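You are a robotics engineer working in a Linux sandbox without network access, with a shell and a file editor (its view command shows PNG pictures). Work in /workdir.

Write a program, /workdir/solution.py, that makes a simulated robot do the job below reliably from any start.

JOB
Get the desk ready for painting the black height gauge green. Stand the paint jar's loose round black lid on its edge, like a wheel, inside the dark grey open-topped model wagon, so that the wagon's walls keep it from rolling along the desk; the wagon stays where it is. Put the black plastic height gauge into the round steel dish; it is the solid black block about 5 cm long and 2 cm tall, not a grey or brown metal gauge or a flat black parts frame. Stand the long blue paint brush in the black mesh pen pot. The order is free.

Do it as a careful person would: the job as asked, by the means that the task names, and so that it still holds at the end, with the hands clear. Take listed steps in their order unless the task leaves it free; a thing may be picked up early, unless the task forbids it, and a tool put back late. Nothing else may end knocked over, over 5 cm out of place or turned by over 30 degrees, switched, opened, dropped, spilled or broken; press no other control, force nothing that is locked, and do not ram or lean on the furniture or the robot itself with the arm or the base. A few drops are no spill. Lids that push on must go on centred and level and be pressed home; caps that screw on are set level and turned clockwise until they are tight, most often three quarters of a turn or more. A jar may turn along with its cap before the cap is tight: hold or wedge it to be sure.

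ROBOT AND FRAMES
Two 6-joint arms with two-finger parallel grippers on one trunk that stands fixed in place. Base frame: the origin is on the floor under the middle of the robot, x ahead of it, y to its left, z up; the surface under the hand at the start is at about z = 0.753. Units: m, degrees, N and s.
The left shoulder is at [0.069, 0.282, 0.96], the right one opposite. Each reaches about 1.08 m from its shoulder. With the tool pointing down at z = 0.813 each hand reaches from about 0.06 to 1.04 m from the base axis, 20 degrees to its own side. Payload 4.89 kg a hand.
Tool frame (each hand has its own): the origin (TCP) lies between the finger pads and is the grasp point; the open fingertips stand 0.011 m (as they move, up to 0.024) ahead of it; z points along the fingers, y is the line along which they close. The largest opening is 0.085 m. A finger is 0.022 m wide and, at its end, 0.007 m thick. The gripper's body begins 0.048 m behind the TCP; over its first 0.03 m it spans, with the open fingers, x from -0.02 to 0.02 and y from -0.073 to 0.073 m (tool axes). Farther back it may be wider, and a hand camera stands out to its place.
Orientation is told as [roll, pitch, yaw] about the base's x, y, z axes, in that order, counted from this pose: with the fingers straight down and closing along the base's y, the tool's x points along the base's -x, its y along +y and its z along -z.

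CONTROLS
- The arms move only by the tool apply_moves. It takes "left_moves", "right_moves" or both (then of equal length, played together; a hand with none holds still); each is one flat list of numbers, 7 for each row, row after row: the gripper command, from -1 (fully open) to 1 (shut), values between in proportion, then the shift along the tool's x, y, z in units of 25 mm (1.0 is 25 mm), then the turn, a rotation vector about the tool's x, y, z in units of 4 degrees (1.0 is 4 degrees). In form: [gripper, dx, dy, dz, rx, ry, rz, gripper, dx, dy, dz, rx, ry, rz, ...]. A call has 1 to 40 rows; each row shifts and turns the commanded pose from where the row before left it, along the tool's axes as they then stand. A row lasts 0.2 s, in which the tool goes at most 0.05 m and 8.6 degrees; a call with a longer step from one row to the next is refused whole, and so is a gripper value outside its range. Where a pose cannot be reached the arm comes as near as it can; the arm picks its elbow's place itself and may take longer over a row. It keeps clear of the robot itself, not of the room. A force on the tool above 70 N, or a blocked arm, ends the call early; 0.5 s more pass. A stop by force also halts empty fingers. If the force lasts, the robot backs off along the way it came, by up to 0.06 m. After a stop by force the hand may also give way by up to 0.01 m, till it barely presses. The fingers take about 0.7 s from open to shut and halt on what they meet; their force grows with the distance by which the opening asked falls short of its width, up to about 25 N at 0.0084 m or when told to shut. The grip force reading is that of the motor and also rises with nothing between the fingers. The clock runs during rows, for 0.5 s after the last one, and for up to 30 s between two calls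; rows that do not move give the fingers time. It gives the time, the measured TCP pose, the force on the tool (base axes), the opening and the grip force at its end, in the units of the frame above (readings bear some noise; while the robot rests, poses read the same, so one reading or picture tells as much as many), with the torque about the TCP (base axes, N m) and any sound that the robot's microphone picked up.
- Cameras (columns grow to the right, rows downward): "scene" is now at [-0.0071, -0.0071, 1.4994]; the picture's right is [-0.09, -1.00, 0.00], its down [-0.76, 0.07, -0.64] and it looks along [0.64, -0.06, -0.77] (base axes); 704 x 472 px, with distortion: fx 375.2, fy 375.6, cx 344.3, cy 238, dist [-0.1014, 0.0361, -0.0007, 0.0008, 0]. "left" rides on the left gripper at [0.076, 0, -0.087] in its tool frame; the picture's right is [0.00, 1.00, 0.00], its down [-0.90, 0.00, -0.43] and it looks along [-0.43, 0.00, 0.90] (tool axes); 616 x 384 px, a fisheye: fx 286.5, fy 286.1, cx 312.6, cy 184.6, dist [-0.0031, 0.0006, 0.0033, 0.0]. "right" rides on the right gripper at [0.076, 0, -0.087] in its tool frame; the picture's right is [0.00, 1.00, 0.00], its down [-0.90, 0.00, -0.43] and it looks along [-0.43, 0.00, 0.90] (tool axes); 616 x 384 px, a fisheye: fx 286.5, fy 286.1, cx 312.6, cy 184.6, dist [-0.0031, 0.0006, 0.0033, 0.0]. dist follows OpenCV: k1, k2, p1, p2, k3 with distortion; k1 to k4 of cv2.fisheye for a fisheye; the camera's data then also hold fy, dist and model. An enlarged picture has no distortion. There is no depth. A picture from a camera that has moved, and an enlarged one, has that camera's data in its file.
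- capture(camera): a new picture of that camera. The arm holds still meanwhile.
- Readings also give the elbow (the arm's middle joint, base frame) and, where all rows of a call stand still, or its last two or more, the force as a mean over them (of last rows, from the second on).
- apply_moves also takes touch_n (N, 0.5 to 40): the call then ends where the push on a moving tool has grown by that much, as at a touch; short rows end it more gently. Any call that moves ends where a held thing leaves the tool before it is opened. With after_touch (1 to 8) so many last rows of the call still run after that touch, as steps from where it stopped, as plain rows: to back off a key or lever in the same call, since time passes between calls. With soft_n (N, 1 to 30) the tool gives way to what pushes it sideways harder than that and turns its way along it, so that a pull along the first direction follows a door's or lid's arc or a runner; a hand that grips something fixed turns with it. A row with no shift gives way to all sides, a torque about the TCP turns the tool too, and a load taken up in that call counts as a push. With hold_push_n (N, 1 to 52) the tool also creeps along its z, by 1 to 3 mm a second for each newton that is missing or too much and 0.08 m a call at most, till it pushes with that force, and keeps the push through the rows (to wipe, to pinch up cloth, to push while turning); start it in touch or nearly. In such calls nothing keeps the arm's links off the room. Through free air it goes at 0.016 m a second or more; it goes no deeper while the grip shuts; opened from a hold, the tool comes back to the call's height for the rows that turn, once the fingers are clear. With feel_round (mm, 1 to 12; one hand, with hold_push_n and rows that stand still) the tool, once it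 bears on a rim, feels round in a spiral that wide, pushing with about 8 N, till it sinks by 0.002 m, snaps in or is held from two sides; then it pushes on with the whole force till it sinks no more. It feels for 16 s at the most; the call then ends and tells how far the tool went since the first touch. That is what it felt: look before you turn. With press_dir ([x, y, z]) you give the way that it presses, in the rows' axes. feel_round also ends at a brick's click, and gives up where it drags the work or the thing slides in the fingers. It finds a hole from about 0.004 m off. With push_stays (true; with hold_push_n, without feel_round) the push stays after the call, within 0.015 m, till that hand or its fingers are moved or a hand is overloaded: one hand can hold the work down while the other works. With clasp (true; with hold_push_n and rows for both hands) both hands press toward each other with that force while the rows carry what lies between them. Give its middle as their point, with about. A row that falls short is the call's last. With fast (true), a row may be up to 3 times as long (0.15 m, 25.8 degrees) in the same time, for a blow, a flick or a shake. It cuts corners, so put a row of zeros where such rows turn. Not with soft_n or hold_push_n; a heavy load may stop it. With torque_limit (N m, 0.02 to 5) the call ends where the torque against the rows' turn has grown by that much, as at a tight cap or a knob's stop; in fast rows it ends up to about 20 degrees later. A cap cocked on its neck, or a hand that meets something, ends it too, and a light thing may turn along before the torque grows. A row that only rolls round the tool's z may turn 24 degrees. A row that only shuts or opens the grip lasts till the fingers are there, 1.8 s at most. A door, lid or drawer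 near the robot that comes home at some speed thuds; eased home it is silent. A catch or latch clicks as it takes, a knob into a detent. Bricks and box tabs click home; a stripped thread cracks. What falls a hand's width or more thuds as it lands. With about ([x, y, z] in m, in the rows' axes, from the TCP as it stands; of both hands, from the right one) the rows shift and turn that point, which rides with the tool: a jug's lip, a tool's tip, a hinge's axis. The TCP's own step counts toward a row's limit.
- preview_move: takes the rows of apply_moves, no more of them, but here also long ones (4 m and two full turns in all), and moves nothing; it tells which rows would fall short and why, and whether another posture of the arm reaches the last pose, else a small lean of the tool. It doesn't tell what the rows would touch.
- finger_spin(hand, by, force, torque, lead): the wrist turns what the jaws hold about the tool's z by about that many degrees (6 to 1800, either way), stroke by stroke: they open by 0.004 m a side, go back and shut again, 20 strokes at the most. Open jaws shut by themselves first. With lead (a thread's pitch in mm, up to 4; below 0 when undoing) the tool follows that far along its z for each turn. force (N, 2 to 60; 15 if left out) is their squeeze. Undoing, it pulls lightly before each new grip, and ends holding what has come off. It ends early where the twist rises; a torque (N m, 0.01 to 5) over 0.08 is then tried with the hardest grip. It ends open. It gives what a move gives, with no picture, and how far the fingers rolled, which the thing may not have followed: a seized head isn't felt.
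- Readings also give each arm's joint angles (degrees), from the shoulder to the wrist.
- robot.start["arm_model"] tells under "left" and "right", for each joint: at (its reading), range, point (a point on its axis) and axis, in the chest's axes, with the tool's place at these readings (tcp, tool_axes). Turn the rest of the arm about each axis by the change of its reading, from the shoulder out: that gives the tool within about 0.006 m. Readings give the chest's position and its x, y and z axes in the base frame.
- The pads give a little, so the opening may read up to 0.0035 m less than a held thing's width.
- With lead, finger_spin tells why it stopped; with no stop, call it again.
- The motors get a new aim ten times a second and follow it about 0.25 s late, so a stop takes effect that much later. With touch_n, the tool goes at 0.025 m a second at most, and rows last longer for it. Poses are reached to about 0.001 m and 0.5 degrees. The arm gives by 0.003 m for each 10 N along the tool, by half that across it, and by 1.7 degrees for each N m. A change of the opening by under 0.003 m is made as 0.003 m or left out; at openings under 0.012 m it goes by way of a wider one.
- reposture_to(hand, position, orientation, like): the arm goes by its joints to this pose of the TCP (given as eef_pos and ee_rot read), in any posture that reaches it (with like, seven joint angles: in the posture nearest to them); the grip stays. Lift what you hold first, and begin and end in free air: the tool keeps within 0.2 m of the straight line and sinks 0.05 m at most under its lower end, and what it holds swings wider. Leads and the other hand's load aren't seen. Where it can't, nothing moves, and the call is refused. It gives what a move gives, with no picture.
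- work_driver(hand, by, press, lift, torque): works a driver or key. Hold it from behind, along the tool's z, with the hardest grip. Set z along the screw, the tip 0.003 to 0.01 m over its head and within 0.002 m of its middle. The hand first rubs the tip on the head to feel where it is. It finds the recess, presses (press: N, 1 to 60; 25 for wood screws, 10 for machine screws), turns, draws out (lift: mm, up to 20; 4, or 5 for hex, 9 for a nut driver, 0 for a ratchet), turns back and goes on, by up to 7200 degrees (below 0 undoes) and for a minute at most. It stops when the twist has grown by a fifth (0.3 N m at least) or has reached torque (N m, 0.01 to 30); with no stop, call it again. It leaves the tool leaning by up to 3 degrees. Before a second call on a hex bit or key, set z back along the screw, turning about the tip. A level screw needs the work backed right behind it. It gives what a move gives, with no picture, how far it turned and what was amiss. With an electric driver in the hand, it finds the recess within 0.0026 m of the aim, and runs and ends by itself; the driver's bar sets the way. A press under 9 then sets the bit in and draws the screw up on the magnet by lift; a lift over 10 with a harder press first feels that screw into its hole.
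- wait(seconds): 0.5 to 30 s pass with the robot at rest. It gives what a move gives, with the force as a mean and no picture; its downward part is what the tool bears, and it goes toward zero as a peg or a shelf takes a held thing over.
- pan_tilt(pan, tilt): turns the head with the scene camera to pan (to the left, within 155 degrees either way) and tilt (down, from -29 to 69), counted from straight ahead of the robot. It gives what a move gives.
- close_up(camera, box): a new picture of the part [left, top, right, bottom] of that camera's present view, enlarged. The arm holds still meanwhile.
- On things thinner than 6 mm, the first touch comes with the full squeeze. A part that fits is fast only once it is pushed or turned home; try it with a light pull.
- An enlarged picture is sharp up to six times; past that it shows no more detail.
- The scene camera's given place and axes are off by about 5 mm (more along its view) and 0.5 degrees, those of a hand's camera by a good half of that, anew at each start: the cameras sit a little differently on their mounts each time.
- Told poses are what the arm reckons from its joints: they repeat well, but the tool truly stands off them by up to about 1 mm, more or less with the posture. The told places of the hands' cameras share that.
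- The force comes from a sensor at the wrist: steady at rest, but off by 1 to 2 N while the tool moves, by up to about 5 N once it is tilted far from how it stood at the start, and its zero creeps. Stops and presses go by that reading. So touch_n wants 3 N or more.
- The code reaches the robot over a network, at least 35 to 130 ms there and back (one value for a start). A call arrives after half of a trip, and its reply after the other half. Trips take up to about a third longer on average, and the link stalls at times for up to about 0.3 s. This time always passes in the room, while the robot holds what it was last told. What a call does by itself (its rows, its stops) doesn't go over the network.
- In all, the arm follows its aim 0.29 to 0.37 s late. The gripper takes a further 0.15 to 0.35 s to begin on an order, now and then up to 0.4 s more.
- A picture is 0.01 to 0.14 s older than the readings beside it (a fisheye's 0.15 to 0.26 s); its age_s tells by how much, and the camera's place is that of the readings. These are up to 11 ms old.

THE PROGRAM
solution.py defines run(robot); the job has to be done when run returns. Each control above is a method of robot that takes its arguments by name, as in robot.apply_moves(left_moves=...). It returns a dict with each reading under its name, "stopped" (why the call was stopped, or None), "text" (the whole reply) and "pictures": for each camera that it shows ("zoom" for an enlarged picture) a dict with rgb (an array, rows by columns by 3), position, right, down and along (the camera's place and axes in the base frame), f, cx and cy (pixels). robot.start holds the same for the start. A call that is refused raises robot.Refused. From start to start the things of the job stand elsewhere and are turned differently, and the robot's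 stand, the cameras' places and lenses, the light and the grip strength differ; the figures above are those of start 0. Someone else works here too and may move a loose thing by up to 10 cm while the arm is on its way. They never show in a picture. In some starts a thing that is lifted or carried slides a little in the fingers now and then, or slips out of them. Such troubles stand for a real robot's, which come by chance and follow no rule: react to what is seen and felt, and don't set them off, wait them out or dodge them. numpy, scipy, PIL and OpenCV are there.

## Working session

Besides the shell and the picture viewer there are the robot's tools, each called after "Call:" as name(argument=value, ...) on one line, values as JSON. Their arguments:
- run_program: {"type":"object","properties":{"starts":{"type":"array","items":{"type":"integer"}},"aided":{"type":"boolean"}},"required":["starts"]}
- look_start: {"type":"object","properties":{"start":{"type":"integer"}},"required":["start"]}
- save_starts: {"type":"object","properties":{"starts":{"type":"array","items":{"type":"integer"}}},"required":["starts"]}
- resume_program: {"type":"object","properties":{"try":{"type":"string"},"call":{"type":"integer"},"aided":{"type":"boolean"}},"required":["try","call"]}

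Start 0 reads:
time_s: 0.0
left_eef_pos: [0.6152, 0.3204, 1.1039]
left_ee_rot: [0.0, 0.0, 0.0]
left_force: [0.0, 0.0, 0.0]
left_moment: [0.0, 0.0, 0.0]
left_opening: 0.0852
left_grasp_force: 0.1
left_joint angles: [-3.6, 7.7, 0.0, 87.4, 95.2, 90.0, -3.6]
left_elbow: [0.1178, 0.417, 1.381]
right_eef_pos: [0.6265, -0.2886, 1.1259]
right_ee_rot: [0.0, -0.1, 0.0]
right_force: [0.0, 0.0, 0.0]
right_moment: [0.0, 0.0, 0.0]
right_opening: 0.0852
right_grasp_force: 0.0
right_joint angles: [-0.3, 10.0, 0.0, 81.5, 91.6, 90.0, -0.3]
right_elbow: [0.1339, -0.413, 1.3789]
chest position: [-0.0001, 0.0, 0.96]
chest axes: [[1.0, -0.0002, 0.0], [0.0002, 1.0, 0.0], [0.0, 0.0, 1.0]]
head pan, tilt: [-5.1, 50.0]
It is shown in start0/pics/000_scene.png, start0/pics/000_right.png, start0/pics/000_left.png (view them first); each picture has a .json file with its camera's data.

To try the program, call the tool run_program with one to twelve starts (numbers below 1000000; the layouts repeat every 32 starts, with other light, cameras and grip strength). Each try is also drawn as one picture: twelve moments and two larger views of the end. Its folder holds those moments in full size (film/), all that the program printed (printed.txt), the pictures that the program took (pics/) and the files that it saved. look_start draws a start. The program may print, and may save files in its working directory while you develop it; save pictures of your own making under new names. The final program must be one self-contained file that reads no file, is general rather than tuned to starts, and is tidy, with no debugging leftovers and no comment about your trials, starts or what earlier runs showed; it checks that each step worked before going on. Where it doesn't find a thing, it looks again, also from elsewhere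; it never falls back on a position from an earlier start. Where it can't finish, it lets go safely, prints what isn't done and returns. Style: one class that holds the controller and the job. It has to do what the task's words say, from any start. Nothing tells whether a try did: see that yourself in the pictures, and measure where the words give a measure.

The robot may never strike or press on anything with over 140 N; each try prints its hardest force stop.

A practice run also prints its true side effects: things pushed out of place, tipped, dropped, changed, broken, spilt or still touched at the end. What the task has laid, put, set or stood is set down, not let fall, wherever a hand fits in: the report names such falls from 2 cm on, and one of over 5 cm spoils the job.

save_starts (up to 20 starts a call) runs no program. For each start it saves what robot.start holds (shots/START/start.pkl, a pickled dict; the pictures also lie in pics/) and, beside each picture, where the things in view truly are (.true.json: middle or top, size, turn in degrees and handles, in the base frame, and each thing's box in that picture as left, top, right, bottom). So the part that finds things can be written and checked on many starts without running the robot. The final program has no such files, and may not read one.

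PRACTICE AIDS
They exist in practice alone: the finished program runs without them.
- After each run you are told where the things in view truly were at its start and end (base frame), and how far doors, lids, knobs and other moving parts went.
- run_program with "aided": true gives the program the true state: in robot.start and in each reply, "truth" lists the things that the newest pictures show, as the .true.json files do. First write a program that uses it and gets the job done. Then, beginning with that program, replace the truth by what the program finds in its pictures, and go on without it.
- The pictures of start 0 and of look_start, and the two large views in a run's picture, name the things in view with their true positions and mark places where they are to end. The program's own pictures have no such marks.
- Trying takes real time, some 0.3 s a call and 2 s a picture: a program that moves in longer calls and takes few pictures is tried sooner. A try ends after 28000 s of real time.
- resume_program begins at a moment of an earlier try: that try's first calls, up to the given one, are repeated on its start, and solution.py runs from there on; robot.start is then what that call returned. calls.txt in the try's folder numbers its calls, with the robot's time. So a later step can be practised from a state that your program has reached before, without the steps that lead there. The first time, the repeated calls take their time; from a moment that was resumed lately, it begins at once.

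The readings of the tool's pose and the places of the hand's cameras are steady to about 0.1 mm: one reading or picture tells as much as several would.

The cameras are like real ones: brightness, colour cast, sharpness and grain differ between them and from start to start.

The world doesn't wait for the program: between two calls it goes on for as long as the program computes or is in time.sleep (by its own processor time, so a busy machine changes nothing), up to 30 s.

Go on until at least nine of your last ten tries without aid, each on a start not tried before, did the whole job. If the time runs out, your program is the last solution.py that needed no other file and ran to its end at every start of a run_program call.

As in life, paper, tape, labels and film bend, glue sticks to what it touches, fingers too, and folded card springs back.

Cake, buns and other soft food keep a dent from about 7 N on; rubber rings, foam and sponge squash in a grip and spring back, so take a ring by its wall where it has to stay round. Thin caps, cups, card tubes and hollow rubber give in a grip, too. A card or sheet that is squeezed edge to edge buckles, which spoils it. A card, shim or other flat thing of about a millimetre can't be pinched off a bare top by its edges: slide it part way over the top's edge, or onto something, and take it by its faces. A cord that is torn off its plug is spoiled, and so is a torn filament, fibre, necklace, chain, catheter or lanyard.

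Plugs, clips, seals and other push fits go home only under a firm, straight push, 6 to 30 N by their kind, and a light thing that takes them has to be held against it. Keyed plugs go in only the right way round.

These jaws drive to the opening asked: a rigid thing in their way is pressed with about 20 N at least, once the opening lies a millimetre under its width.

```bash
cd /workdir; ls -laR . | head -50; cat start0/pics/*.json; nproc; free -g; python3 -c "import cv2, scipy, numpy; print(cv2.__version__, scipy.__version__, numpy.__version__)"; pip list 2>/dev/null
```

```text
.:
total 16
drwxr-xr-x  4 agent agent 4096 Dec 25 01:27 .
drwxr-xr-x 22 root  root  4096 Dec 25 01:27 ..
drwxr-xr-x  2 agent agent 4096 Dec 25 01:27 pics
drwxr-xr-x  3 agent agent 4096 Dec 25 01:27 start0

./pics:
total 8
drwxr-xr-x 2 agent agent 4096 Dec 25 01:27 .
drwxr-xr-x 4 agent agent 4096 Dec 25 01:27 ..

./start0:
total 12
drwxr-xr-x 3 agent agent 4096 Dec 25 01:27 .
drwxr-xr-x 4 agent agent 4096 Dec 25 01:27 ..
drwxr-xr-x 2 agent agent 4096 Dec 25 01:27 pics

./start0/pics:
total 1304
drwxr-xr-x 2 agent agent   4096 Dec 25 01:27 .
drwxr-xr-x 3 agent agent   4096 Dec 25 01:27 ..
-rw-r--r-- 1 agent agent    270 Jan  1  1970 000_left.json
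-rw-r--r-- 1 agent agent 389881 Jan  1  1970 000_left.png
-rw-r--r-- 1 agent agent    268 Jan  1  1970 000_right.json
-rw-r--r-- 1 agent agent 359242 Jan  1  1970 000_right.png
-rw-r--r-- 1 agent agent    279 Jan  1  1970 000_scene.json
-rw-r--r-- 1 agent agent 559054 Jan  1  1970 000_scene.png
{"position": [0.5382, 0.3206, 1.1906], "right": [0.0006, 1.0, -0.0003], "down": [0.9025, -0.0004, 0.4307], "along": [0.4307, -0.0005, -0.9025], "f": 286.5, "cx": 312.6, "cy": 184.6, "fy": 286.1, "dist": [-0.0031, 0.0006, 0.0033, 0.0], "model": "fisheye", "age_s": 0.232}{"position": [0.5507, -0.2881, 1.213], "right": [0.0005, 1.0, 0.0004], "down": [0.9023, -0.0007, 0.4311], "along": [0.4311, 0.0002, -0.9023], "f": 286.5, "cx": 312.6, "cy": 184.6, "fy": 286.1, "dist": [-0.0031, 0.0006, 0.0033, 0.0], "model": "fisheye", "age_s": 0.199}{"position": [-0.0071, -0.0071, 1.4994], "right": [-0.0897, -0.996, 0.0], "down": [-0.7632, 0.0688, -0.6425], "along": [0.6399, -0.0577, -0.7663], "f": 375.2, "cx": 344.3, "cy": 238.0, "fy": 375.6, "dist": [-0.1014, 0.0361, -0.0007, 0.0008, 0], "model": "radial", "age_s": 0.124}2
               total        used        free      shared  buff/cache   available
Mem:               3           0           3           0           0           3
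Swap:              0           0           0
4.12.0 1.16.1 2.3.5
```

View /workdir/start0/pics/000_scene.png

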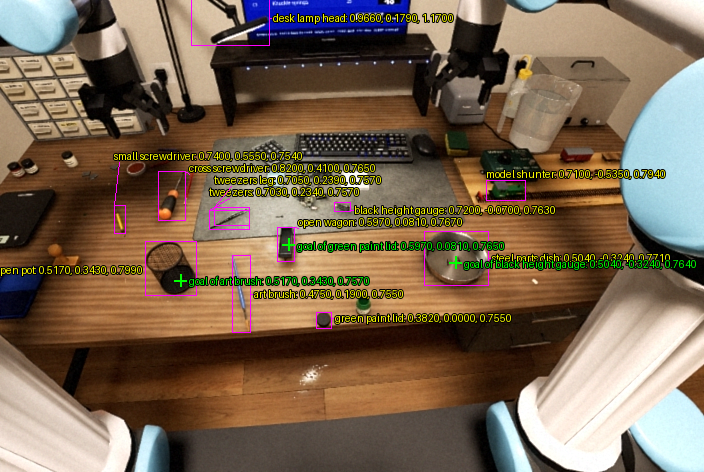

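View /workdir/start0/pics/000_right.png

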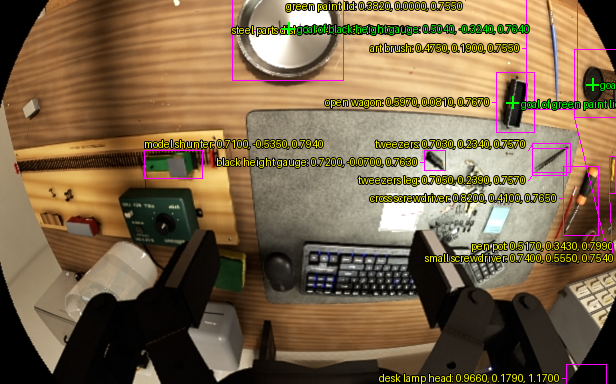

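View /workdir/start0/pics/000_left.png

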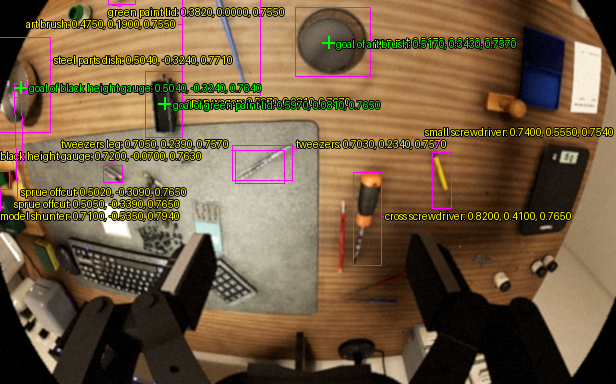

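Call:
save_starts(starts=[0,1,2,3,4,5,6,7,8,9,10,11,12,13,14,15,16,17,18,19])

```text
shots/0: start.pkl, pics/000_scene.true.json, pics/000_right.true.json, pics/000_left.true.json
shots/1: start.pkl, pics/000_scene.true.json, pics/000_right.true.json, pics/000_left.true.json
shots/2: start.pkl, pics/000_scene.true.json, pics/000_right.true.json, pics/000_left.true.json
shots/3: start.pkl, pics/000_scene.true.json, pics/000_right.true.json, pics/000_left.true.json
shots/4: start.pkl, pics/000_scene.true.json, pics/000_right.true.json, pics/000_left.true.json
shots/5: start.pkl, pics/000_scene.true.json, pics/000_right.true.json, pics/000_left.true.json
shots/6: start.pkl, pics/000_scene.true.json, pics/000_right.true.json, pics/000_left.true.json
shots/7: start.pkl, pics/000_scene.true.json, pics/000_right.true.json, pics/000_left.true.json
shots/8: start.pkl, pics/000_scene.true.json, pics/000_right.true.json, pics/000_left.true.json
shots/9: start.pkl, pics/000_scene.true.json, pics/000_right.true.json, pics/000_left.true.json
shots/10: start.pkl, pics/000_scene.true.json, pics/000_right.true.json, pics/000_left.true.json
shots/11: start.pkl, pics/000_scene.true.json, pics/000_right.true.json, pics/000_left.true.json
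shots/12: start.pkl, pics/000_scene.true.json, pics/000_right.true.json, pics/000_left.true.json
shots/13: start.pkl, pics/000_scene.true.json, pics/000_right.true.json, pics/000_left.true.json
shots/14: start.pkl, pics/000_scene.true.json, pics/000_right.true.json, pics/000_left.true.json
shots/15: start.pkl, pics/000_scene.true.json, pics/000_right.true.json, pics/000_left.true.json
shots/16: start.pkl, pics/000_scene.true.json, pics/000_right.true.json, pics/000_left.true.json
shots/17: start.pkl, pics/000_scene.true.json, pics/000_right.true.json, pics/000_left.true.json
shots/18: start.pkl, pics/000_scene.true.json, pics/000_right.true.json, pics/000_left.true.json
shots/19: start.pkl, pics/000_scene.true.json, pics/000_right.true.json, pics/000_left.true.json
```

```bash
cd /workdir; ls -la shots/0 shots/0/pics; cat shots/0/pics/000_scene.true.json; echo; python3 -c "
import pickle
s=pickle.load(open('shots/0/start.pkl','rb'))
for k,v in s.items():
    if k=='pictures':
        for c,p in v.items(): print(c,{a:(b if a!='rgb' else b.shape) for a,b in p.items()})
    else: print(repr(k),v)
"; python3 --version; python3 -c "import torch" ; python3 -c "import sklearn"; python3 -c "import matplotlib"; which gcc g++ cc
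```

```text
shots/0:
total 2380
drwxr-xr-x  3 agent agent    4096 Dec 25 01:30 .
drwxr-xr-x 22 agent agent    4096 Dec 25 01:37 ..
drwxr-xr-x  2 agent agent    4096 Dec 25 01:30 pics
-rw-r--r--  1 agent agent 2421089 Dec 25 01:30 start.pkl

shots/0/pics:
total 1288
drwxr-xr-x 2 agent agent   4096 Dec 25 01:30 .
drwxr-xr-x 3 agent agent   4096 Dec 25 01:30 ..
-rw-r--r-- 1 agent agent    270 Jan  1  1970 000_left.json
-rw-r--r-- 1 agent agent 377191 Jan  1  1970 000_left.png
-rw-r--r-- 1 agent agent   2717 Jan  1  1970 000_left.true.json
-rw-r--r-- 1 agent agent    268 Jan  1  1970 000_right.json
-rw-r--r-- 1 agent agent 341143 Jan  1  1970 000_right.png
-rw-r--r-- 1 agent agent   2703 Jan  1  1970 000_right.true.json
-rw-r--r-- 1 agent agent    279 Jan  1  1970 000_scene.json
-rw-r--r-- 1 agent agent 559069 Jan  1  1970 000_scene.png
-rw-r--r-- 1 agent agent   2706 Jan  1  1970 000_scene.true.json
{"time_s": 0.0, "things": [{"name": "green paint lid", "centre": [0.382, 0.0, 0.755], "size": [0.032, 0.032, 0.011], "yaw": -90.0, "tilt": 0, "foot_top_z": [0.75, 0.761], "box": [316, 312, 331, 328]}, {"name": "open wagon floor", "top": [0.597, 0.081, 0.765], "size": [0.082, 0.028], "yaw": -3.0}, {"name": "black height gauge", "centre": [0.72, -0.07, 0.763], "size": [0.044, 0.02, 0.02], "yaw": 57.0, "tilt": 0, "foot_top_z": [0.753, 0.773], "box": [334, 202, 350, 211]}, {"name": "dish", "top": [0.504, -0.324, 0.764], "size": [0.094, 0.094], "yaw": -31.0}, {"name": "art brush", "centre": [0.475, 0.19, 0.755], "size": [0.225, 0.009, 0.01], "yaw": -165.0, "tilt": 0, "foot_top_z": [0.75, 0.76], "box": [232, 255, 250, 332]}, {"name": "pen pot", "centre": [0.517, 0.343, 0.799], "size": [0.08, 0.08, 0.098], "yaw": -153.0, "tilt": 0, "foot_top_z": [0.75, 0.848], "box": [145, 241, 196, 295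]}, {"name": "tweezers", "centre": [0.703, 0.234, 0.757], "size": [0.12, 0.006, 0.009], "yaw": -58.0, "tilt": 0, "foot_top_z": [0.753, 0.762], "box": [209, 210, 249, 229]}, {"name": "tweezers leg", "centre": [0.705, 0.239, 0.757], "moves": "turns", "axis": [0.0, 0.0, -1.0], "pivot": [0.681, 0.274, 0.757], "now": -0.0, "shut_open": [0.0, 5.0], "box": [214, 207, 249, 225]}, {"name": "sprue offcut", "centre": [0.502, -0.309, 0.765], "size": [0.018, 0.007, 0.002], "yaw": -11.0, "tilt": 0, "foot_top_z": [0.764, 0.766]}, {"name": "desk lamp head", "centre": [0.966, 0.179, 1.17], "handles": [[1.078, 0.284, 1.229]], "moves": "turns", "axis": [-0.69, 0.73, 0.0], "pivot": [1.2, 0.4, 1.27], "now": -0.0, "shut_open": [-25.0, 50.0], "box": [191, -13, 269, 45]}, {"name": "sprue offcut", "centre": [0.505, -0.339, 0.765], "size": [0.024, 0.007, 0.002], "yaw": 4.0, "tilt": 0, "foot_top_z": [0.764, 0.766]}, {"name": "steel parts dish", "centre": [0.504, -0.324, 0.771], "size": [0.15, 0.146, 0.042], "yaw": -31.0, "tilt": 0, "foot_top_z": [0.75, 0.792], "box": [424, 231, 488, 285]}, {"name": "cross screwdriver", "centre": [0.82, 0.41, 0.765], "size": [0.204, 0.034, 0.031], "yaw": -4.0, "tilt": 0, "foot_top_z": [0.75, 0.781], "handles": [[0.764, 0.414, 0.765]], "box": [158, 171, 185, 220]}, {"name": "open wagon", "centre": [0.597, 0.081, 0.767], "size": [0.101, 0.032, 0.025], "yaw": -3.0, "tilt": 0, "foot_top_z": [0.754, 0.779], "box": [277, 227, 294, 261]}, {"name": "model shunter", "centre": [0.71, -0.535, 0.794], "size": [0.113, 0.033, 0.043], "yaw": -90.0, "tilt": 0, "foot_top_z": [0.773, 0.816], "box": [486, 180, 525, 200]}, {"name": "small screwdriver", "centre": [0.74, 0.555, 0.754], "size": [0.124, 0.011, 0.009], "yaw": 28.0, "tilt": 1, "foot_top_z": [0.748, 0.759], "box": [114, 205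, 125, 233]}]}
'stopped' None
'text' time_s: 0.0
left_eef_pos: [0.6152, 0.3204, 1.1039]
left_ee_rot: [0.0, 0.0, 0.0]
left_force: [0.0, 0.0, 0.0]
left_moment: [0.0, 0.0, 0.0]
left_opening: 0.0852
left_grasp_force: 0.1
left_joint angles: [-3.6, 7.7, 0.0, 87.4, 95.2, 90.0, -3.6]
left_elbow: [0.1178, 0.417, 1.381]
right_eef_pos: [0.6265, -0.2886, 1.1259]
right_ee_rot: [0.0, -0.1, 0.0]
right_force: [0.0, 0.0, 0.0]
right_moment: [0.0, 0.0, 0.0]
right_opening: 0.0852
right_grasp_force: 0.0
right_joint angles: [-0.3, 10.0, 0.0, 81.5, 91.6, 90.0, -0.3]
right_elbow: [0.1339, -0.413, 1.3789]
chest position: [-0.0001, 0.0, 0.96]
chest axes: [[1.0, -0.0002, 0.0], [0.0002, 1.0, 0.0], [0.0, 0.0, 1.0]]
head pan, tilt: [-5.1, 50.0]
'time_s' 0.0
'left_eef_pos' [0.6152, 0.3204, 1.1039]
'left_ee_rot' [0.0, 0.0, 0.0]
'left_force' [0.0, 0.0, 0.0]
'left_moment' [0.0, 0.0, 0.0]
'left_opening' 0.0852
'left_grasp_force' 0.1
'left_joint angles' [-3.6, 7.7, 0.0, 87.4, 95.2, 90.0, -3.6]
'left_elbow' [0.1178, 0.417, 1.381]
'right_eef_pos' [0.6265, -0.2886, 1.1259]
'right_ee_rot' [0.0, -0.1, 0.0]
'right_force' [0.0, 0.0, 0.0]
'right_moment' [0.0, 0.0, 0.0]
'right_opening' 0.0852
'right_grasp_force' 0.0
'right_joint angles' [-0.3, 10.0, 0.0, 81.5, 91.6, 90.0, -0.3]
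'right_elbow' [0.1339, -0.413, 1.3789]
'chest position' [-0.0001, 0.0, 0.96]
'chest axes' [[1.0, -0.0002, 0.0], [0.0002, 1.0, 0.0], [0.0, 0.0, 1.0]]
'head pan, tilt' [-5.1, 50.0]
scene {'position': array([-0.0071, -0.0071,  1.4994]), 'right': array([-0.0897, -0.996 ,  0.    ]), 'down': array([-0.7632,  0.0688, -0.6425]), 'along': array([ 0.6399, -0.0577, -0.7663]), 'f': 375.2, 'cx': 344.3, 'cy': 238.0, 'fy': 375.6, 'dist': array([-0.1014,  0.0361, -0.0007,  0.0008,  0.    ]), 'model': 'radial', 'age_s': 0.124, 'rgb': (472, 704, 3)}
right {'position': array([ 0.5507, -0.2881,  1.213 ]), 'right': array([5.e-04, 1.e+00, 4.e-04]), 'down': array([ 9.023e-01, -7.000e-04,  4.311e-01]), 'along': array([ 4.311e-01,  2.000e-04, -9.023e-01]), 'f': 286.5, 'cx': 312.6, 'cy': 184.6, 'fy': 286.1, 'dist': array([-0.0031,  0.0006,  0.0033,  0.    ]), 'model': 'fisheye', 'age_s': 0.199, 'rgb': (384, 616, 3)}
left {'position': array([0.5382, 0.3206, 1.1906]), 'right': array([ 6.e-04,  1.e+00, -3.e-04]), 'down': array([ 9.025e-01, -4.000e-04,  4.307e-01]), 'along': array([ 4.307e-01, -5.000e-04, -9.025e-01]), 'f': 286.5, 'cx': 312.6, 'cy': 184.6, 'fy': 286.1, 'dist': array([-0.0031,  0.0006,  0.0033,  0.    ]), 'model': 'fisheye', 'age_s': 0.232, 'rgb': (384, 616, 3)}
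'arm_model' {'left': {'at': [-3.58, 7.75, 0.0, 87.41, 95.2, 90.01, -3.59], 'range': [[-170.0, 170.0], [-95.0, 112.0], [0.0, 0.0], [2.0, 164.0], [-66.0, 273.0], [-170.0, 170.0], [-175.0, 175.0]], 'point': [[0.06, 0.42, 0.0], [0.0686, 0.2823, 0.0], [0.0686, 0.2823, 0.0], [0.1176, 0.4166, 0.4211], [0.5073, 0.441, 0.3859], [0.5152, 0.3143, 0.3859], [0.6151, 0.3205, 0.286]], 'axis': [[0.0, 0.0, -1.0], [-0.0625, 0.998, 0.0], [0.0, 0.0, 0.0], [-0.0625, 0.998, 0.0], [0.0625, -0.998, 0.0], [0.998, 0.0625, 0.0007], [-0.0007, -0.0002, 1.0]], 'slides': [False, False, False, False, False, False, False], 'tcp': [0.6152, 0.3206, 0.1439], 'tool_axes': [[-1.0, 0.0001, -0.0007], [0.0001, 1.0, 0.0002], [0.0007, 0.0002, -1.0]]}, 'right': {'at': [-0.27, 10.02, 0.0, 81.51, 91.6, 89.95, -0.25], 'range': [[-170.0, 170.0], [-95.0, 112.0], [0.0, 0.0], [2.0, 164.0], [-66.0, 273.0], [-170.0, 170.0], [-175.0, 175.0]], 'point': [[0.06, -0.42, 0.0], [0.0607, -0.282, 0.0], [0.0607, -0.282, 0.0], [0.134, -0.4134, 0.4185], [0.5259, -0.4152, 0.408], [0.5265, -0.2882, 0.408], [0.6266, -0.2886, 0.3081]], 'axis': [[0.0, 0.0, 1.0], [0.0047, 1.0, 0.0], [0.0, 0.0, 0.0], [0.0047, 1.0, 0.0], [-0.0047, -1.0, 0.0], [-1.0, 0.0047, -0.0012], [0.0012, 0.0008, -1.0]], 'slides': [False, False, False, False, False, False, False], 'tcp': [0.6268, -0.2885, 0.1661], 'tool_axes': [[-1.0, 0.0003, -0.0012], [0.0003, 1.0, 0.0008], [0.0012, 0.0008, -1.0]]}}
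Python 3.13.15Traceback (most recent call last):
  File "<string>", line 1, in <module>
    import torch
ModuleNotFoundError: No module named 'torch'
Traceback (most recent call last):
  File "<string>", line 1, in <module>
    import sklearn
ModuleNotFoundError: No module named 'sklearn'
Traceback (most recent call last):
  File "<string>", line 1, in <module>
    import matplotlib
ModuleNotFoundError: No module named 'matplotlib'
which: no gcc in (/usr/local/sbin:/usr/local/bin:/usr/sbin:/usr/bin:/sbin:/bin)
which: no g++ in (/usr/local/sbin:/usr/local/bin:/usr/sbin:/usr/bin:/sbin:/bin)
which: no cc in (/usr/local/sbin:/usr/local/bin:/usr/sbin:/usr/bin:/sbin:/bin)
```

```bash
cd /workdir; mkdir -p dev view; cat > dev/summ.py <<'E'
import json,glob,pickle,sys
import numpy as np
for s in range(32):
    try: st=pickle.load(open(f'shots/{s}/start.pkl','rb'))
    except: continue
    T={}
    for c in ['scene','left','right']:
        for t in json.load(open(f'shots/{s}/pics/000_{c}.true.json'))['things']: T[t['name']]=t
    print(s,'L',st['left_eef_pos'],'R',st['right_eef_pos'],st['head pan, tilt'],st['chest position'])
    for n in ['green paint lid','open wagon','open wagon floor','black height gauge','steel parts dish','dish','art brush','pen pot']:
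        t=T.get(n)
        if t: print('   ',n,t.get('centre',t.get('top')),t['size'],t['yaw'],t.get('tilt'),t.get('foot_top_z'))
    print('    others',[k for k in T if k not in ['green paint lid','open wagon','open wagon floor','black height gauge','steel parts dish','dish','art brush','pen pot']])
E
python3 dev/summ.py
python3 - <<'E'
import cv2,numpy as np
for k in range(5):
    ims=[cv2.imread(f'/workdir/shots/{s}/pics/000_scene.png') for s in range(4*k,4*k+4)]
    cv2.imwrite(f'/workdir/view/sc{k}.png',np.vstack([np.hstack(ims[:2]),np.hstack(ims[2:])]))
E
```

```text
0 L [0.6152, 0.3204, 1.1039] R [0.6265, -0.2886, 1.1259] [-5.1, 50.0] [-0.0001, 0.0, 0.96]
    green paint lid [0.382, 0.0, 0.755] [0.032, 0.032, 0.011] -90.0 0 [0.75, 0.761]
    open wagon [0.597, 0.081, 0.767] [0.101, 0.032, 0.025] -3.0 0 [0.754, 0.779]
    open wagon floor [0.597, 0.081, 0.765] [0.082, 0.028] -3.0 None None
    black height gauge [0.72, -0.07, 0.763] [0.044, 0.02, 0.02] 57.0 0 [0.753, 0.773]
    steel parts dish [0.504, -0.324, 0.771] [0.15, 0.146, 0.042] -31.0 0 [0.75, 0.792]
    dish [0.504, -0.324, 0.764] [0.094, 0.094] -31.0 None None
    art brush [0.475, 0.19, 0.755] [0.225, 0.009, 0.01] -165.0 0 [0.75, 0.76]
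    pen pot [0.517, 0.343, 0.799] [0.08, 0.08, 0.098] -153.0 0 [0.75, 0.848]
    others ['tweezers', 'tweezers leg', 'sprue offcut', 'desk lamp head', 'cross screwdriver', 'model shunter', 'small screwdriver']
1 L [0.6084, 0.2672, 1.0912] R [0.5147, -0.223, 1.1531] [-6.4, 53.5] [-0.0001, -0.0002, 0.9602]
    green paint lid [0.382, 0.0, 0.755] [0.032, 0.032, 0.011] -90.0 0 [0.75, 0.761]
    open wagon [0.552, 0.168, 0.767] [0.101, 0.032, 0.025] -1.0 0 [0.754, 0.779]
    open wagon floor [0.552, 0.168, 0.765] [0.082, 0.028] -1.0 None None
    black height gauge [0.822, -0.244, 0.763] [0.044, 0.02, 0.02] -67.0 0 [0.753, 0.773]
    steel parts dish [0.548, -0.388, 0.771] [0.15, 0.146, 0.042] 46.0 0 [0.75, 0.792]
    dish [0.548, -0.388, 0.764] [0.094, 0.094] 46.0 None None
    art brush [0.44, 0.25, 0.755] [0.225, 0.009, 0.01] 0.0 0 [0.75, 0.76]
    pen pot [0.448, 0.32, 0.799] [0.08, 0.08, 0.098] -23.0 0 [0.75, 0.848]
    others ['tweezers', 'tweezers leg', 'desk lamp head', 'cross screwdriver', 'green paint jar', 'sprue offcut', 'pencil', 'blister pack']
2 L [0.609, 0.3742, 1.0793] R [0.5349, -0.1675, 1.1336] [-5.6, 57.1] [0.0002, -0.0001, 0.96]
    green paint lid [0.382, 0.0, 0.755] [0.032, 0.032, 0.011] -90.0 0 [0.75, 0.761]
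    open wagon floor [0.483, 0.132, 0.765] [0.082, 0.028] -180.0 None None
    black height gauge [0.801, -0.231, 0.763] [0.044, 0.02, 0.02] 116.0 0 [0.753, 0.773]
    steel parts dish [0.504, -0.298, 0.771] [0.15, 0.146, 0.042] -14.0 0 [0.75, 0.792]
    dish [0.504, -0.298, 0.764] [0.094, 0.094] -14.0 None None
    art brush [0.51, 0.446, 0.755] [0.225, 0.009, 0.01] 8.0 0 [0.75, 0.76]
    pen pot [0.472, 0.253, 0.799] [0.08, 0.08, 0.098] 9.0 0 [0.75, 0.848]
    others ['tweezers', 'tweezers leg', 'cross screwdriver', 'small screwdriver', 'green paint jar', 'sprue offcut', 'rubber stamp', 'pencil']
3 L [0.5222, 0.3087, 1.0836] R [0.5341, -0.1687, 1.1512] [-0.1, 50.9] [0.0001, -0.0, 0.96]
    green paint lid [0.382, 0.0, 0.755] [0.032, 0.032, 0.011] -90.0 0 [0.75, 0.761]
    open wagon [0.497, 0.074, 0.767] [0.101, 0.032, 0.025] 23.0 0 [0.754, 0.779]
    open wagon floor [0.497, 0.074, 0.765] [0.082, 0.028] 23.0 None None
    black height gauge [0.662, -0.202, 0.763] [0.044, 0.02, 0.02] 107.0 0 [0.753, 0.773]
    steel parts dish [0.485, -0.323, 0.771] [0.15, 0.146, 0.042] -55.0 0 [0.75, 0.792]
    dish [0.485, -0.323, 0.764] [0.094, 0.094] -55.0 None None
    art brush [0.441, 0.188, 0.755] [0.225, 0.009, 0.01] -25.0 0 [0.75, 0.76]
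    pen pot [0.599, 0.448, 0.799] [0.08, 0.08, 0.098] -29.0 0 [0.75, 0.848]
    others ['tweezers', 'tweezers leg', 'green paint jar', 'sprue offcut', 'cross screwdriver']
4 L [0.5138, 0.2238, 1.1671] R [0.5316, -0.302, 1.0982] [-6.9, 53.0] [0.0, 0.0001, 0.9598]
    green paint lid [0.332, -0.05, 0.755] [0.032, 0.032, 0.011] -90.0 0 [0.75, 0.761]
    open wagon [0.462, -0.093, 0.767] [0.101, 0.032, 0.025] -59.0 0 [0.754, 0.779]
    open wagon floor [0.462, -0.093, 0.765] [0.082, 0.028] -59.0 None None
    black height gauge [0.615, -0.205, 0.763] [0.044, 0.02, 0.02] 62.0 0 [0.753, 0.773]
    steel parts dish [0.503, -0.529, 0.771] [0.15, 0.146, 0.042] -14.0 0 [0.75, 0.792]
    dish [0.503, -0.529, 0.764] [0.094, 0.094] -14.0 None None
    art brush [0.354, 0.354, 0.755] [0.225, 0.009, 0.01] -72.0 0 [0.75, 0.76]
    pen pot [0.562, 0.433, 0.799] [0.08, 0.08, 0.098] -13.0 0 [0.75, 0.848]
    others ['desk lamp head', 'tweezers', 'model shunter', 'green paint jar', 'tweezers leg', 'zip bag', 'leaflet bag']
5 L [0.5298, 0.3123, 1.0877] R [0.5465, -0.1261, 1.0742] [1.2, 45.9] [-0.0002, 0.0001, 0.9599]
    green paint lid [0.382, 0.0, 0.755] [0.032, 0.032, 0.011] -90.0 0 [0.75, 0.761]
    open wagon [0.451, 0.251, 0.767] [0.101, 0.032, 0.025] 40.0 0 [0.754, 0.779]
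    open wagon floor [0.451, 0.251, 0.765] [0.082, 0.028] 40.0 None None
    black height gauge [0.772, -0.2, 0.763] [0.044, 0.02, 0.02] 101.0 0 [0.753, 0.773]
    steel parts dish [0.502, -0.324, 0.771] [0.15, 0.146, 0.042] 132.0 0 [0.75, 0.792]
    dish [0.502, -0.324, 0.764] [0.094, 0.094] 132.0 None None
    art brush [0.434, 0.357, 0.755] [0.225, 0.009, 0.01] -22.0 0 [0.75, 0.76]
    pen pot [0.582, 0.272, 0.799] [0.08, 0.08, 0.098] -95.0 0 [0.75, 0.848]
    others ['sprue offcut', 'green paint jar', 'tweezers', 'tweezers leg', 'studded height gauge', 'scratched height gauge', 'zip bag', 'grey height gauge']
6 L [0.5316, 0.1773, 1.0946] R [0.521, -0.206, 1.165] [2.5, 52.0] [-0.0, -0.0001, 0.9599]
    green paint lid [0.382, 0.0, 0.755] [0.032, 0.032, 0.011] -90.0 0 [0.75, 0.761]
    open wagon [0.554, 0.02, 0.767] [0.101, 0.032, 0.025] 83.0 0 [0.754, 0.779]
    open wagon floor [0.554, 0.02, 0.765] [0.082, 0.028] 83.0 None None
    black height gauge [0.686, -0.135, 0.763] [0.044, 0.02, 0.02] 149.0 0 [0.753, 0.773]
    dish [0.455, -0.469, 0.764] [0.094, 0.094] 95.0 None None
    art brush [0.439, 0.121, 0.755] [0.225, 0.009, 0.01] -4.0 0 [0.75, 0.76]
    pen pot [0.54, 0.461, 0.799] [0.08, 0.08, 0.098] -139.0 0 [0.75, 0.848]
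    others ['green paint jar', 'tweezers', 'tweezers leg', 'scratched height gauge', 'desk lamp head', 'grey height gauge']
7 L [0.5173, 0.2167, 1.1689] R [0.6015, -0.2155, 1.0726] [4.5, 47.5] [0.0, -0.0001, 0.96]
    green paint lid [0.432, 0.05, 0.755] [0.032, 0.032, 0.011] -90.0 0 [0.75, 0.761]
    open wagon [0.613, 0.12, 0.767] [0.101, 0.032, 0.025] -172.0 0 [0.754, 0.779]
    open wagon floor [0.613, 0.12, 0.765] [0.082, 0.028] -172.0 None None
    black height gauge [0.774, -0.186, 0.763] [0.044, 0.02, 0.02] 34.0 0 [0.753, 0.773]
    steel parts dish [0.499, -0.392, 0.771] [0.15, 0.146, 0.042] -55.0 0 [0.75, 0.792]
    dish [0.499, -0.392, 0.764] [0.094, 0.094] -55.0 None None
    art brush [0.512, 0.13, 0.755] [0.225, 0.009, 0.01] -86.0 0 [0.75, 0.76]
    pen pot [0.625, 0.413, 0.799] [0.08, 0.08, 0.098] -25.0 0 [0.75, 0.848]
    others ['green paint jar', 'sprue offcut', 'model shunter', 'zip bag', 'leaflet bag']
8 L [0.5567, 0.4358, 1.075] R [0.5357, -0.1632, 1.1218] [0.2, 49.3] [0.0, 0.0001, 0.9601]
    green paint lid [0.382, 0.05, 0.755] [0.032, 0.032, 0.011] -90.0 0 [0.75, 0.761]
    open wagon [0.42, 0.223, 0.767] [0.101, 0.032, 0.025] -115.0 0 [0.754, 0.779]
    open wagon floor [0.42, 0.223, 0.765] [0.082, 0.028] -115.0 None None
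    black height gauge [0.691, -0.075, 0.763] [0.044, 0.02, 0.02] -22.0 0 [0.753, 0.773]
    dish [0.578, -0.475, 0.764] [0.094, 0.094] 63.0 None None
    art brush [0.439, 0.448, 0.755] [0.225, 0.009, 0.01] -17.0 0 [0.75, 0.76]
    pen pot [0.593, 0.469, 0.799] [0.08, 0.08, 0.098] -1.0 0 [0.75, 0.848]
    others ['green paint jar', 'tweezers', 'tweezers leg', 'small screwdriver', 'rubber stamp', 'cross screwdriver', 'pencil']
9 L [0.5872, 0.3133, 1.1388] R [0.5658, -0.1791, 1.1078] [2.6, 51.1] [-0.0001, -0.0, 0.96]
    green paint lid [0.382, 0.0, 0.755] [0.032, 0.032, 0.011] -90.0 0 [0.75, 0.761]
    open wagon [0.489, 0.135, 0.767] [0.101, 0.032, 0.025] -56.0 0 [0.754, 0.779]
    open wagon floor [0.489, 0.135, 0.765] [0.082, 0.028] -56.0 None None
    black height gauge [0.741, -0.146, 0.763] [0.044, 0.02, 0.02] -27.0 0 [0.753, 0.773]
    steel parts dish [0.499, -0.442, 0.771] [0.15, 0.146, 0.042] 145.0 0 [0.75, 0.792]
    dish [0.499, -0.442, 0.764] [0.094, 0.094] 145.0 None None
    art brush [0.444, 0.378, 0.755] [0.225, 0.009, 0.01] 4.0 0 [0.75, 0.76]
    pen pot [0.617, 0.422, 0.799] [0.08, 0.08, 0.098] 83.0 0 [0.75, 0.848]
    others ['green paint jar', 'tweezers', 'desk lamp head', 'tweezers leg', 'sprue offcut', 'studded height gauge', 'zip bag', 'scratched height gauge']
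10 L [0.546, 0.1265, 1.136] R [0.5072, -0.3068, 1.1653] [3.0, 44.0] [-0.0, 0.0, 0.9601]
    green paint lid [0.432, 0.0, 0.755] [0.032, 0.032, 0.011] -90.0 0 [0.75, 0.761]
    open wagon [0.507, -0.077, 0.767] [0.101, 0.032, 0.025] 3.0 0 [0.754, 0.779]
    open wagon floor [0.507, -0.077, 0.765] [0.082, 0.028] 3.0 None None
    black height gauge [0.875, -0.232, 0.763] [0.044, 0.02, 0.02] -170.0 0 [0.753, 0.773]
    dish [0.578, -0.511, 0.764] [0.094, 0.094] 92.0 None None
    art brush [0.576, 0.166, 0.755] [0.225, 0.009, 0.01] -128.0 0 [0.75, 0.76]
    pen pot [0.656, 0.385, 0.799] [0.08, 0.08, 0.098] -41.0 0 [0.75, 0.848]
    others ['green paint jar', 'tweezers', 'tweezers leg']
11 L [0.4997, 0.2539, 1.1362] R [0.534, -0.1701, 1.1378] [1.6, 48.8] [-0.0, -0.0001, 0.96]
    green paint lid [0.432, 0.0, 0.755] [0.032, 0.032, 0.011] -90.0 0 [0.75, 0.761]
    open wagon [0.504, 0.081, 0.767] [0.101, 0.032, 0.025] 57.0 0 [0.754, 0.779]
    open wagon floor [0.504, 0.081, 0.765] [0.082, 0.028] 57.0 None None
    black height gauge [0.794, -0.201, 0.763] [0.044, 0.02, 0.02] -169.0 0 [0.753, 0.773]
    steel parts dish [0.594, -0.36, 0.771] [0.15, 0.146, 0.042] -107.0 0 [0.75, 0.792]
    dish [0.594, -0.36, 0.764] [0.094, 0.094] -107.0 None None
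    art brush [0.537, 0.279, 0.755] [0.225, 0.009, 0.01] -137.0 0 [0.75, 0.76]
    pen pot [0.572, 0.5, 0.799] [0.08, 0.08, 0.098] 81.0 0 [0.75, 0.848]
    others ['green paint jar']
12 L [0.5117, 0.3804, 1.0591] R [0.5489, -0.1133, 1.0729] [10.3, 55.5] [0.0001, 0.0001, 0.9599]
    green paint lid [0.432, 0.05, 0.755] [0.032, 0.032, 0.011] -90.0 0 [0.75, 0.761]
    open wagon [0.458, 0.16, 0.767] [0.101, 0.032, 0.025] -143.0 0 [0.754, 0.779]
    open wagon floor [0.458, 0.16, 0.765] [0.082, 0.028] -143.0 None None
    black height gauge [0.731, -0.013, 0.763] [0.044, 0.02, 0.02] -136.0 0 [0.753, 0.773]
    dish [0.535, -0.454, 0.764] [0.094, 0.094] -161.0 None None
    art brush [0.482, 0.466, 0.755] [0.225, 0.009, 0.01] -152.0 0 [0.75, 0.76]
    pen pot [0.61, 0.39, 0.799] [0.08, 0.08, 0.098] -109.0 0 [0.75, 0.848]
    others ['green paint jar', 'tweezers', 'tweezers leg', 'studded height gauge', 'rubber stamp', 'scratched height gauge']
13 L [0.5354, 0.1664, 1.1491] R [0.5151, -0.2211, 1.0732] [1.4, 48.3] [-0.0, -0.0, 0.9598]
    green paint lid [0.382, 0.0, 0.755] [0.032, 0.032, 0.011] -90.0 0 [0.75, 0.761]
    open wagon [0.589, -0.095, 0.767] [0.101, 0.032, 0.025] -116.0 0 [0.754, 0.779]
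    open wagon floor [0.589, -0.095, 0.765] [0.082, 0.028] -116.0 None None
    black height gauge [0.664, -0.182, 0.763] [0.044, 0.02, 0.02] -35.0 0 [0.753, 0.773]
    steel parts dish [0.508, -0.286, 0.771] [0.15, 0.146, 0.042] -84.0 0 [0.75, 0.792]
    dish [0.508, -0.286, 0.764] [0.094, 0.094] -84.0 None None
    art brush [0.545, 0.142, 0.755] [0.225, 0.009, 0.01] -74.0 0 [0.75, 0.76]
    pen pot [0.475, 0.331, 0.799] [0.08, 0.08, 0.098] -17.0 0 [0.75, 0.848]
    others ['green paint jar', 'tweezers', 'desk lamp head', 'tweezers leg']
14 L [0.6919, 0.4144, 1.0727] R [0.4648, -0.0963, 1.1663] [6.2, 43.6] [0.0001, 0.0001, 0.9601]
    green paint lid [0.382, 0.05, 0.755] [0.032, 0.032, 0.011] -90.0 0 [0.75, 0.761]
    open wagon [0.566, 0.179, 0.767] [0.101, 0.032, 0.025] 93.0 0 [0.754, 0.779]
    open wagon floor [0.566, 0.179, 0.765] [0.082, 0.028] 93.0 None None
    black height gauge [0.662, 0.052, 0.763] [0.044, 0.02, 0.02] -22.0 0 [0.753, 0.773]
    dish [0.579, -0.459, 0.764] [0.094, 0.094] 92.0 None None
    art brush [0.477, 0.104, 0.755] [0.225, 0.009, 0.01] -89.0 0 [0.75, 0.76]
    pen pot [0.625, 0.464, 0.799] [0.08, 0.08, 0.098] -132.0 0 [0.75, 0.848]
    others ['cross screwdriver', 'tweezers', 'tweezers leg', 'desk lamp head', 'pencil', 'small screwdriver', 'green paint jar', 'rubber stamp', 'blister pack']
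15 L [0.5971, 0.2864, 1.0875] R [0.579, -0.2515, 1.0822] [-2.4, 58.4] [-0.0001, 0.0, 0.9601]
    green paint lid [0.382, 0.0, 0.755] [0.032, 0.032, 0.011] -90.0 0 [0.75, 0.761]
    open wagon [0.46, 0.005, 0.767] [0.101, 0.032, 0.025] 54.0 0 [0.754, 0.779]
    open wagon floor [0.46, 0.005, 0.765] [0.082, 0.028] 54.0 None None
    black height gauge [0.791, -0.179, 0.763] [0.044, 0.02, 0.02] 178.0 0 [0.753, 0.773]
    steel parts dish [0.48, -0.501, 0.771] [0.15, 0.146, 0.042] 133.0 0 [0.75, 0.792]
    dish [0.48, -0.501, 0.764] [0.094, 0.094] 133.0 None None
    art brush [0.615, 0.343, 0.755] [0.225, 0.009, 0.01] -175.0 0 [0.75, 0.76]
    pen pot [0.57, 0.179, 0.799] [0.08, 0.08, 0.098] -96.0 0 [0.75, 0.848]
    others ['green paint jar', 'tweezers', 'tweezers leg', 'sprue offcut', 'cross screwdriver', 'model shunter', 'zip bag', 'pencil']
16 L [0.5447, 0.1326, 1.1538] R [0.5772, -0.2482, 1.1552] [-10.0, 46.2] [-0.0, -0.0001, 0.9601]
    green paint lid [0.382, -0.05, 0.755] [0.032, 0.032, 0.011] -90.0 0 [0.75, 0.761]
    open wagon [0.581, -0.167, 0.767] [0.101, 0.032, 0.025] -46.0 0 [0.754, 0.779]
    open wagon floor [0.581, -0.167, 0.765] [0.082, 0.028] -46.0 None None
    black height gauge [0.779, -0.273, 0.763] [0.044, 0.02, 0.02] -133.0 0 [0.753, 0.773]
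    steel parts dish [0.492, -0.422, 0.771] [0.15, 0.146, 0.042] -132.0 0 [0.75, 0.792]
    dish [0.492, -0.422, 0.764] [0.094, 0.094] -132.0 None None
    art brush [0.438, 0.307, 0.755] [0.225, 0.009, 0.01] 140.0 0 [0.75, 0.76]
    pen pot [0.602, 0.271, 0.801] [0.08, 0.08, 0.098] -87.0 2 [0.75, 0.851]
    others ['desk lamp head', 'tweezers', 'tweezers leg', 'green paint jar']
17 L [0.5869, 0.2248, 1.0913] R [0.4897, -0.2721, 1.1107] [-5.1, 55.3] [0.0, 0.0, 0.9601]
    green paint lid [0.382, 0.0, 0.755] [0.032, 0.032, 0.011] -90.0 0 [0.75, 0.761]
    open wagon [0.456, -0.16, 0.767] [0.101, 0.032, 0.025] 102.0 0 [0.754, 0.779]
    open wagon floor [0.456, -0.16, 0.765] [0.082, 0.028] 102.0 None None
    black height gauge [0.742, -0.246, 0.763] [0.044, 0.02, 0.02] -128.0 0 [0.753, 0.773]
    steel parts dish [0.447, -0.376, 0.771] [0.15, 0.146, 0.042] -13.0 0 [0.75, 0.792]
    dish [0.447, -0.376, 0.764] [0.094, 0.094] -13.0 None None
    art brush [0.437, 0.374, 0.755] [0.225, 0.009, 0.01] -160.0 0 [0.75, 0.76]
    pen pot [0.454, 0.136, 0.799] [0.08, 0.08, 0.098] 122.0 0 [0.75, 0.848]
    others ['tweezers', 'tweezers leg', 'sprue offcut', 'scratched height gauge', 'green paint jar', 'blister pack', 'grey height gauge']
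18 L [0.6337, 0.27, 1.0628] R [0.6154, -0.2849, 1.1045] [-4.6, 58.7] [0.0, 0.0, 0.9603]
    green paint lid [0.382, 0.0, 0.755] [0.032, 0.032, 0.011] -90.0 0 [0.75, 0.761]
    open wagon [0.575, 0.069, 0.767] [0.101, 0.032, 0.025] -79.0 0 [0.754, 0.779]
    open wagon floor [0.575, 0.069, 0.765] [0.082, 0.028] -79.0 None None
    black height gauge [0.769, -0.202, 0.763] [0.044, 0.02, 0.02] 86.0 0 [0.753, 0.773]
    steel parts dish [0.515, -0.278, 0.771] [0.15, 0.146, 0.042] -88.0 0 [0.75, 0.792]
    dish [0.515, -0.278, 0.764] [0.094, 0.094] -88.0 None None
    art brush [0.444, 0.104, 0.755] [0.225, 0.009, 0.01] 171.0 0 [0.75, 0.76]
    pen pot [0.475, 0.361, 0.799] [0.08, 0.08, 0.098] -141.0 0 [0.75, 0.848]
    others ['tweezers', 'tweezers leg', 'sprue offcut', 'cross screwdriver', 'green paint jar', 'pencil', 'blister pack']
19 L [0.5956, 0.3198, 1.1315] R [0.6096, -0.2641, 1.1314] [-1.8, 56.0] [0.0, -0.0, 0.9599]
    green paint lid [0.382, 0.0, 0.755] [0.032, 0.032, 0.011] -90.0 0 [0.75, 0.761]
    open wagon [0.584, 0.174, 0.767] [0.101, 0.032, 0.025] -33.0 0 [0.754, 0.779]
    open wagon floor [0.584, 0.174, 0.765] [0.082, 0.028] -33.0 None None
    black height gauge [0.728, -0.237, 0.763] [0.044, 0.02, 0.02] -146.0 0 [0.753, 0.773]
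    steel parts dish [0.457, -0.427, 0.771] [0.15, 0.146, 0.042] -34.0 0 [0.75, 0.792]
    dish [0.457, -0.427, 0.764] [0.094, 0.094] -34.0 None None
    art brush [0.432, 0.218, 0.755] [0.225, 0.009, 0.01] 58.0 0 [0.75, 0.76]
    pen pot [0.522, 0.499, 0.799] [0.08, 0.08, 0.098] -31.0 0 [0.75, 0.848]
    others ['tweezers', 'tweezers leg', 'desk lamp head', 'green paint jar', 'sprue offcut', 'cross screwdriver', 'model shunter']
```

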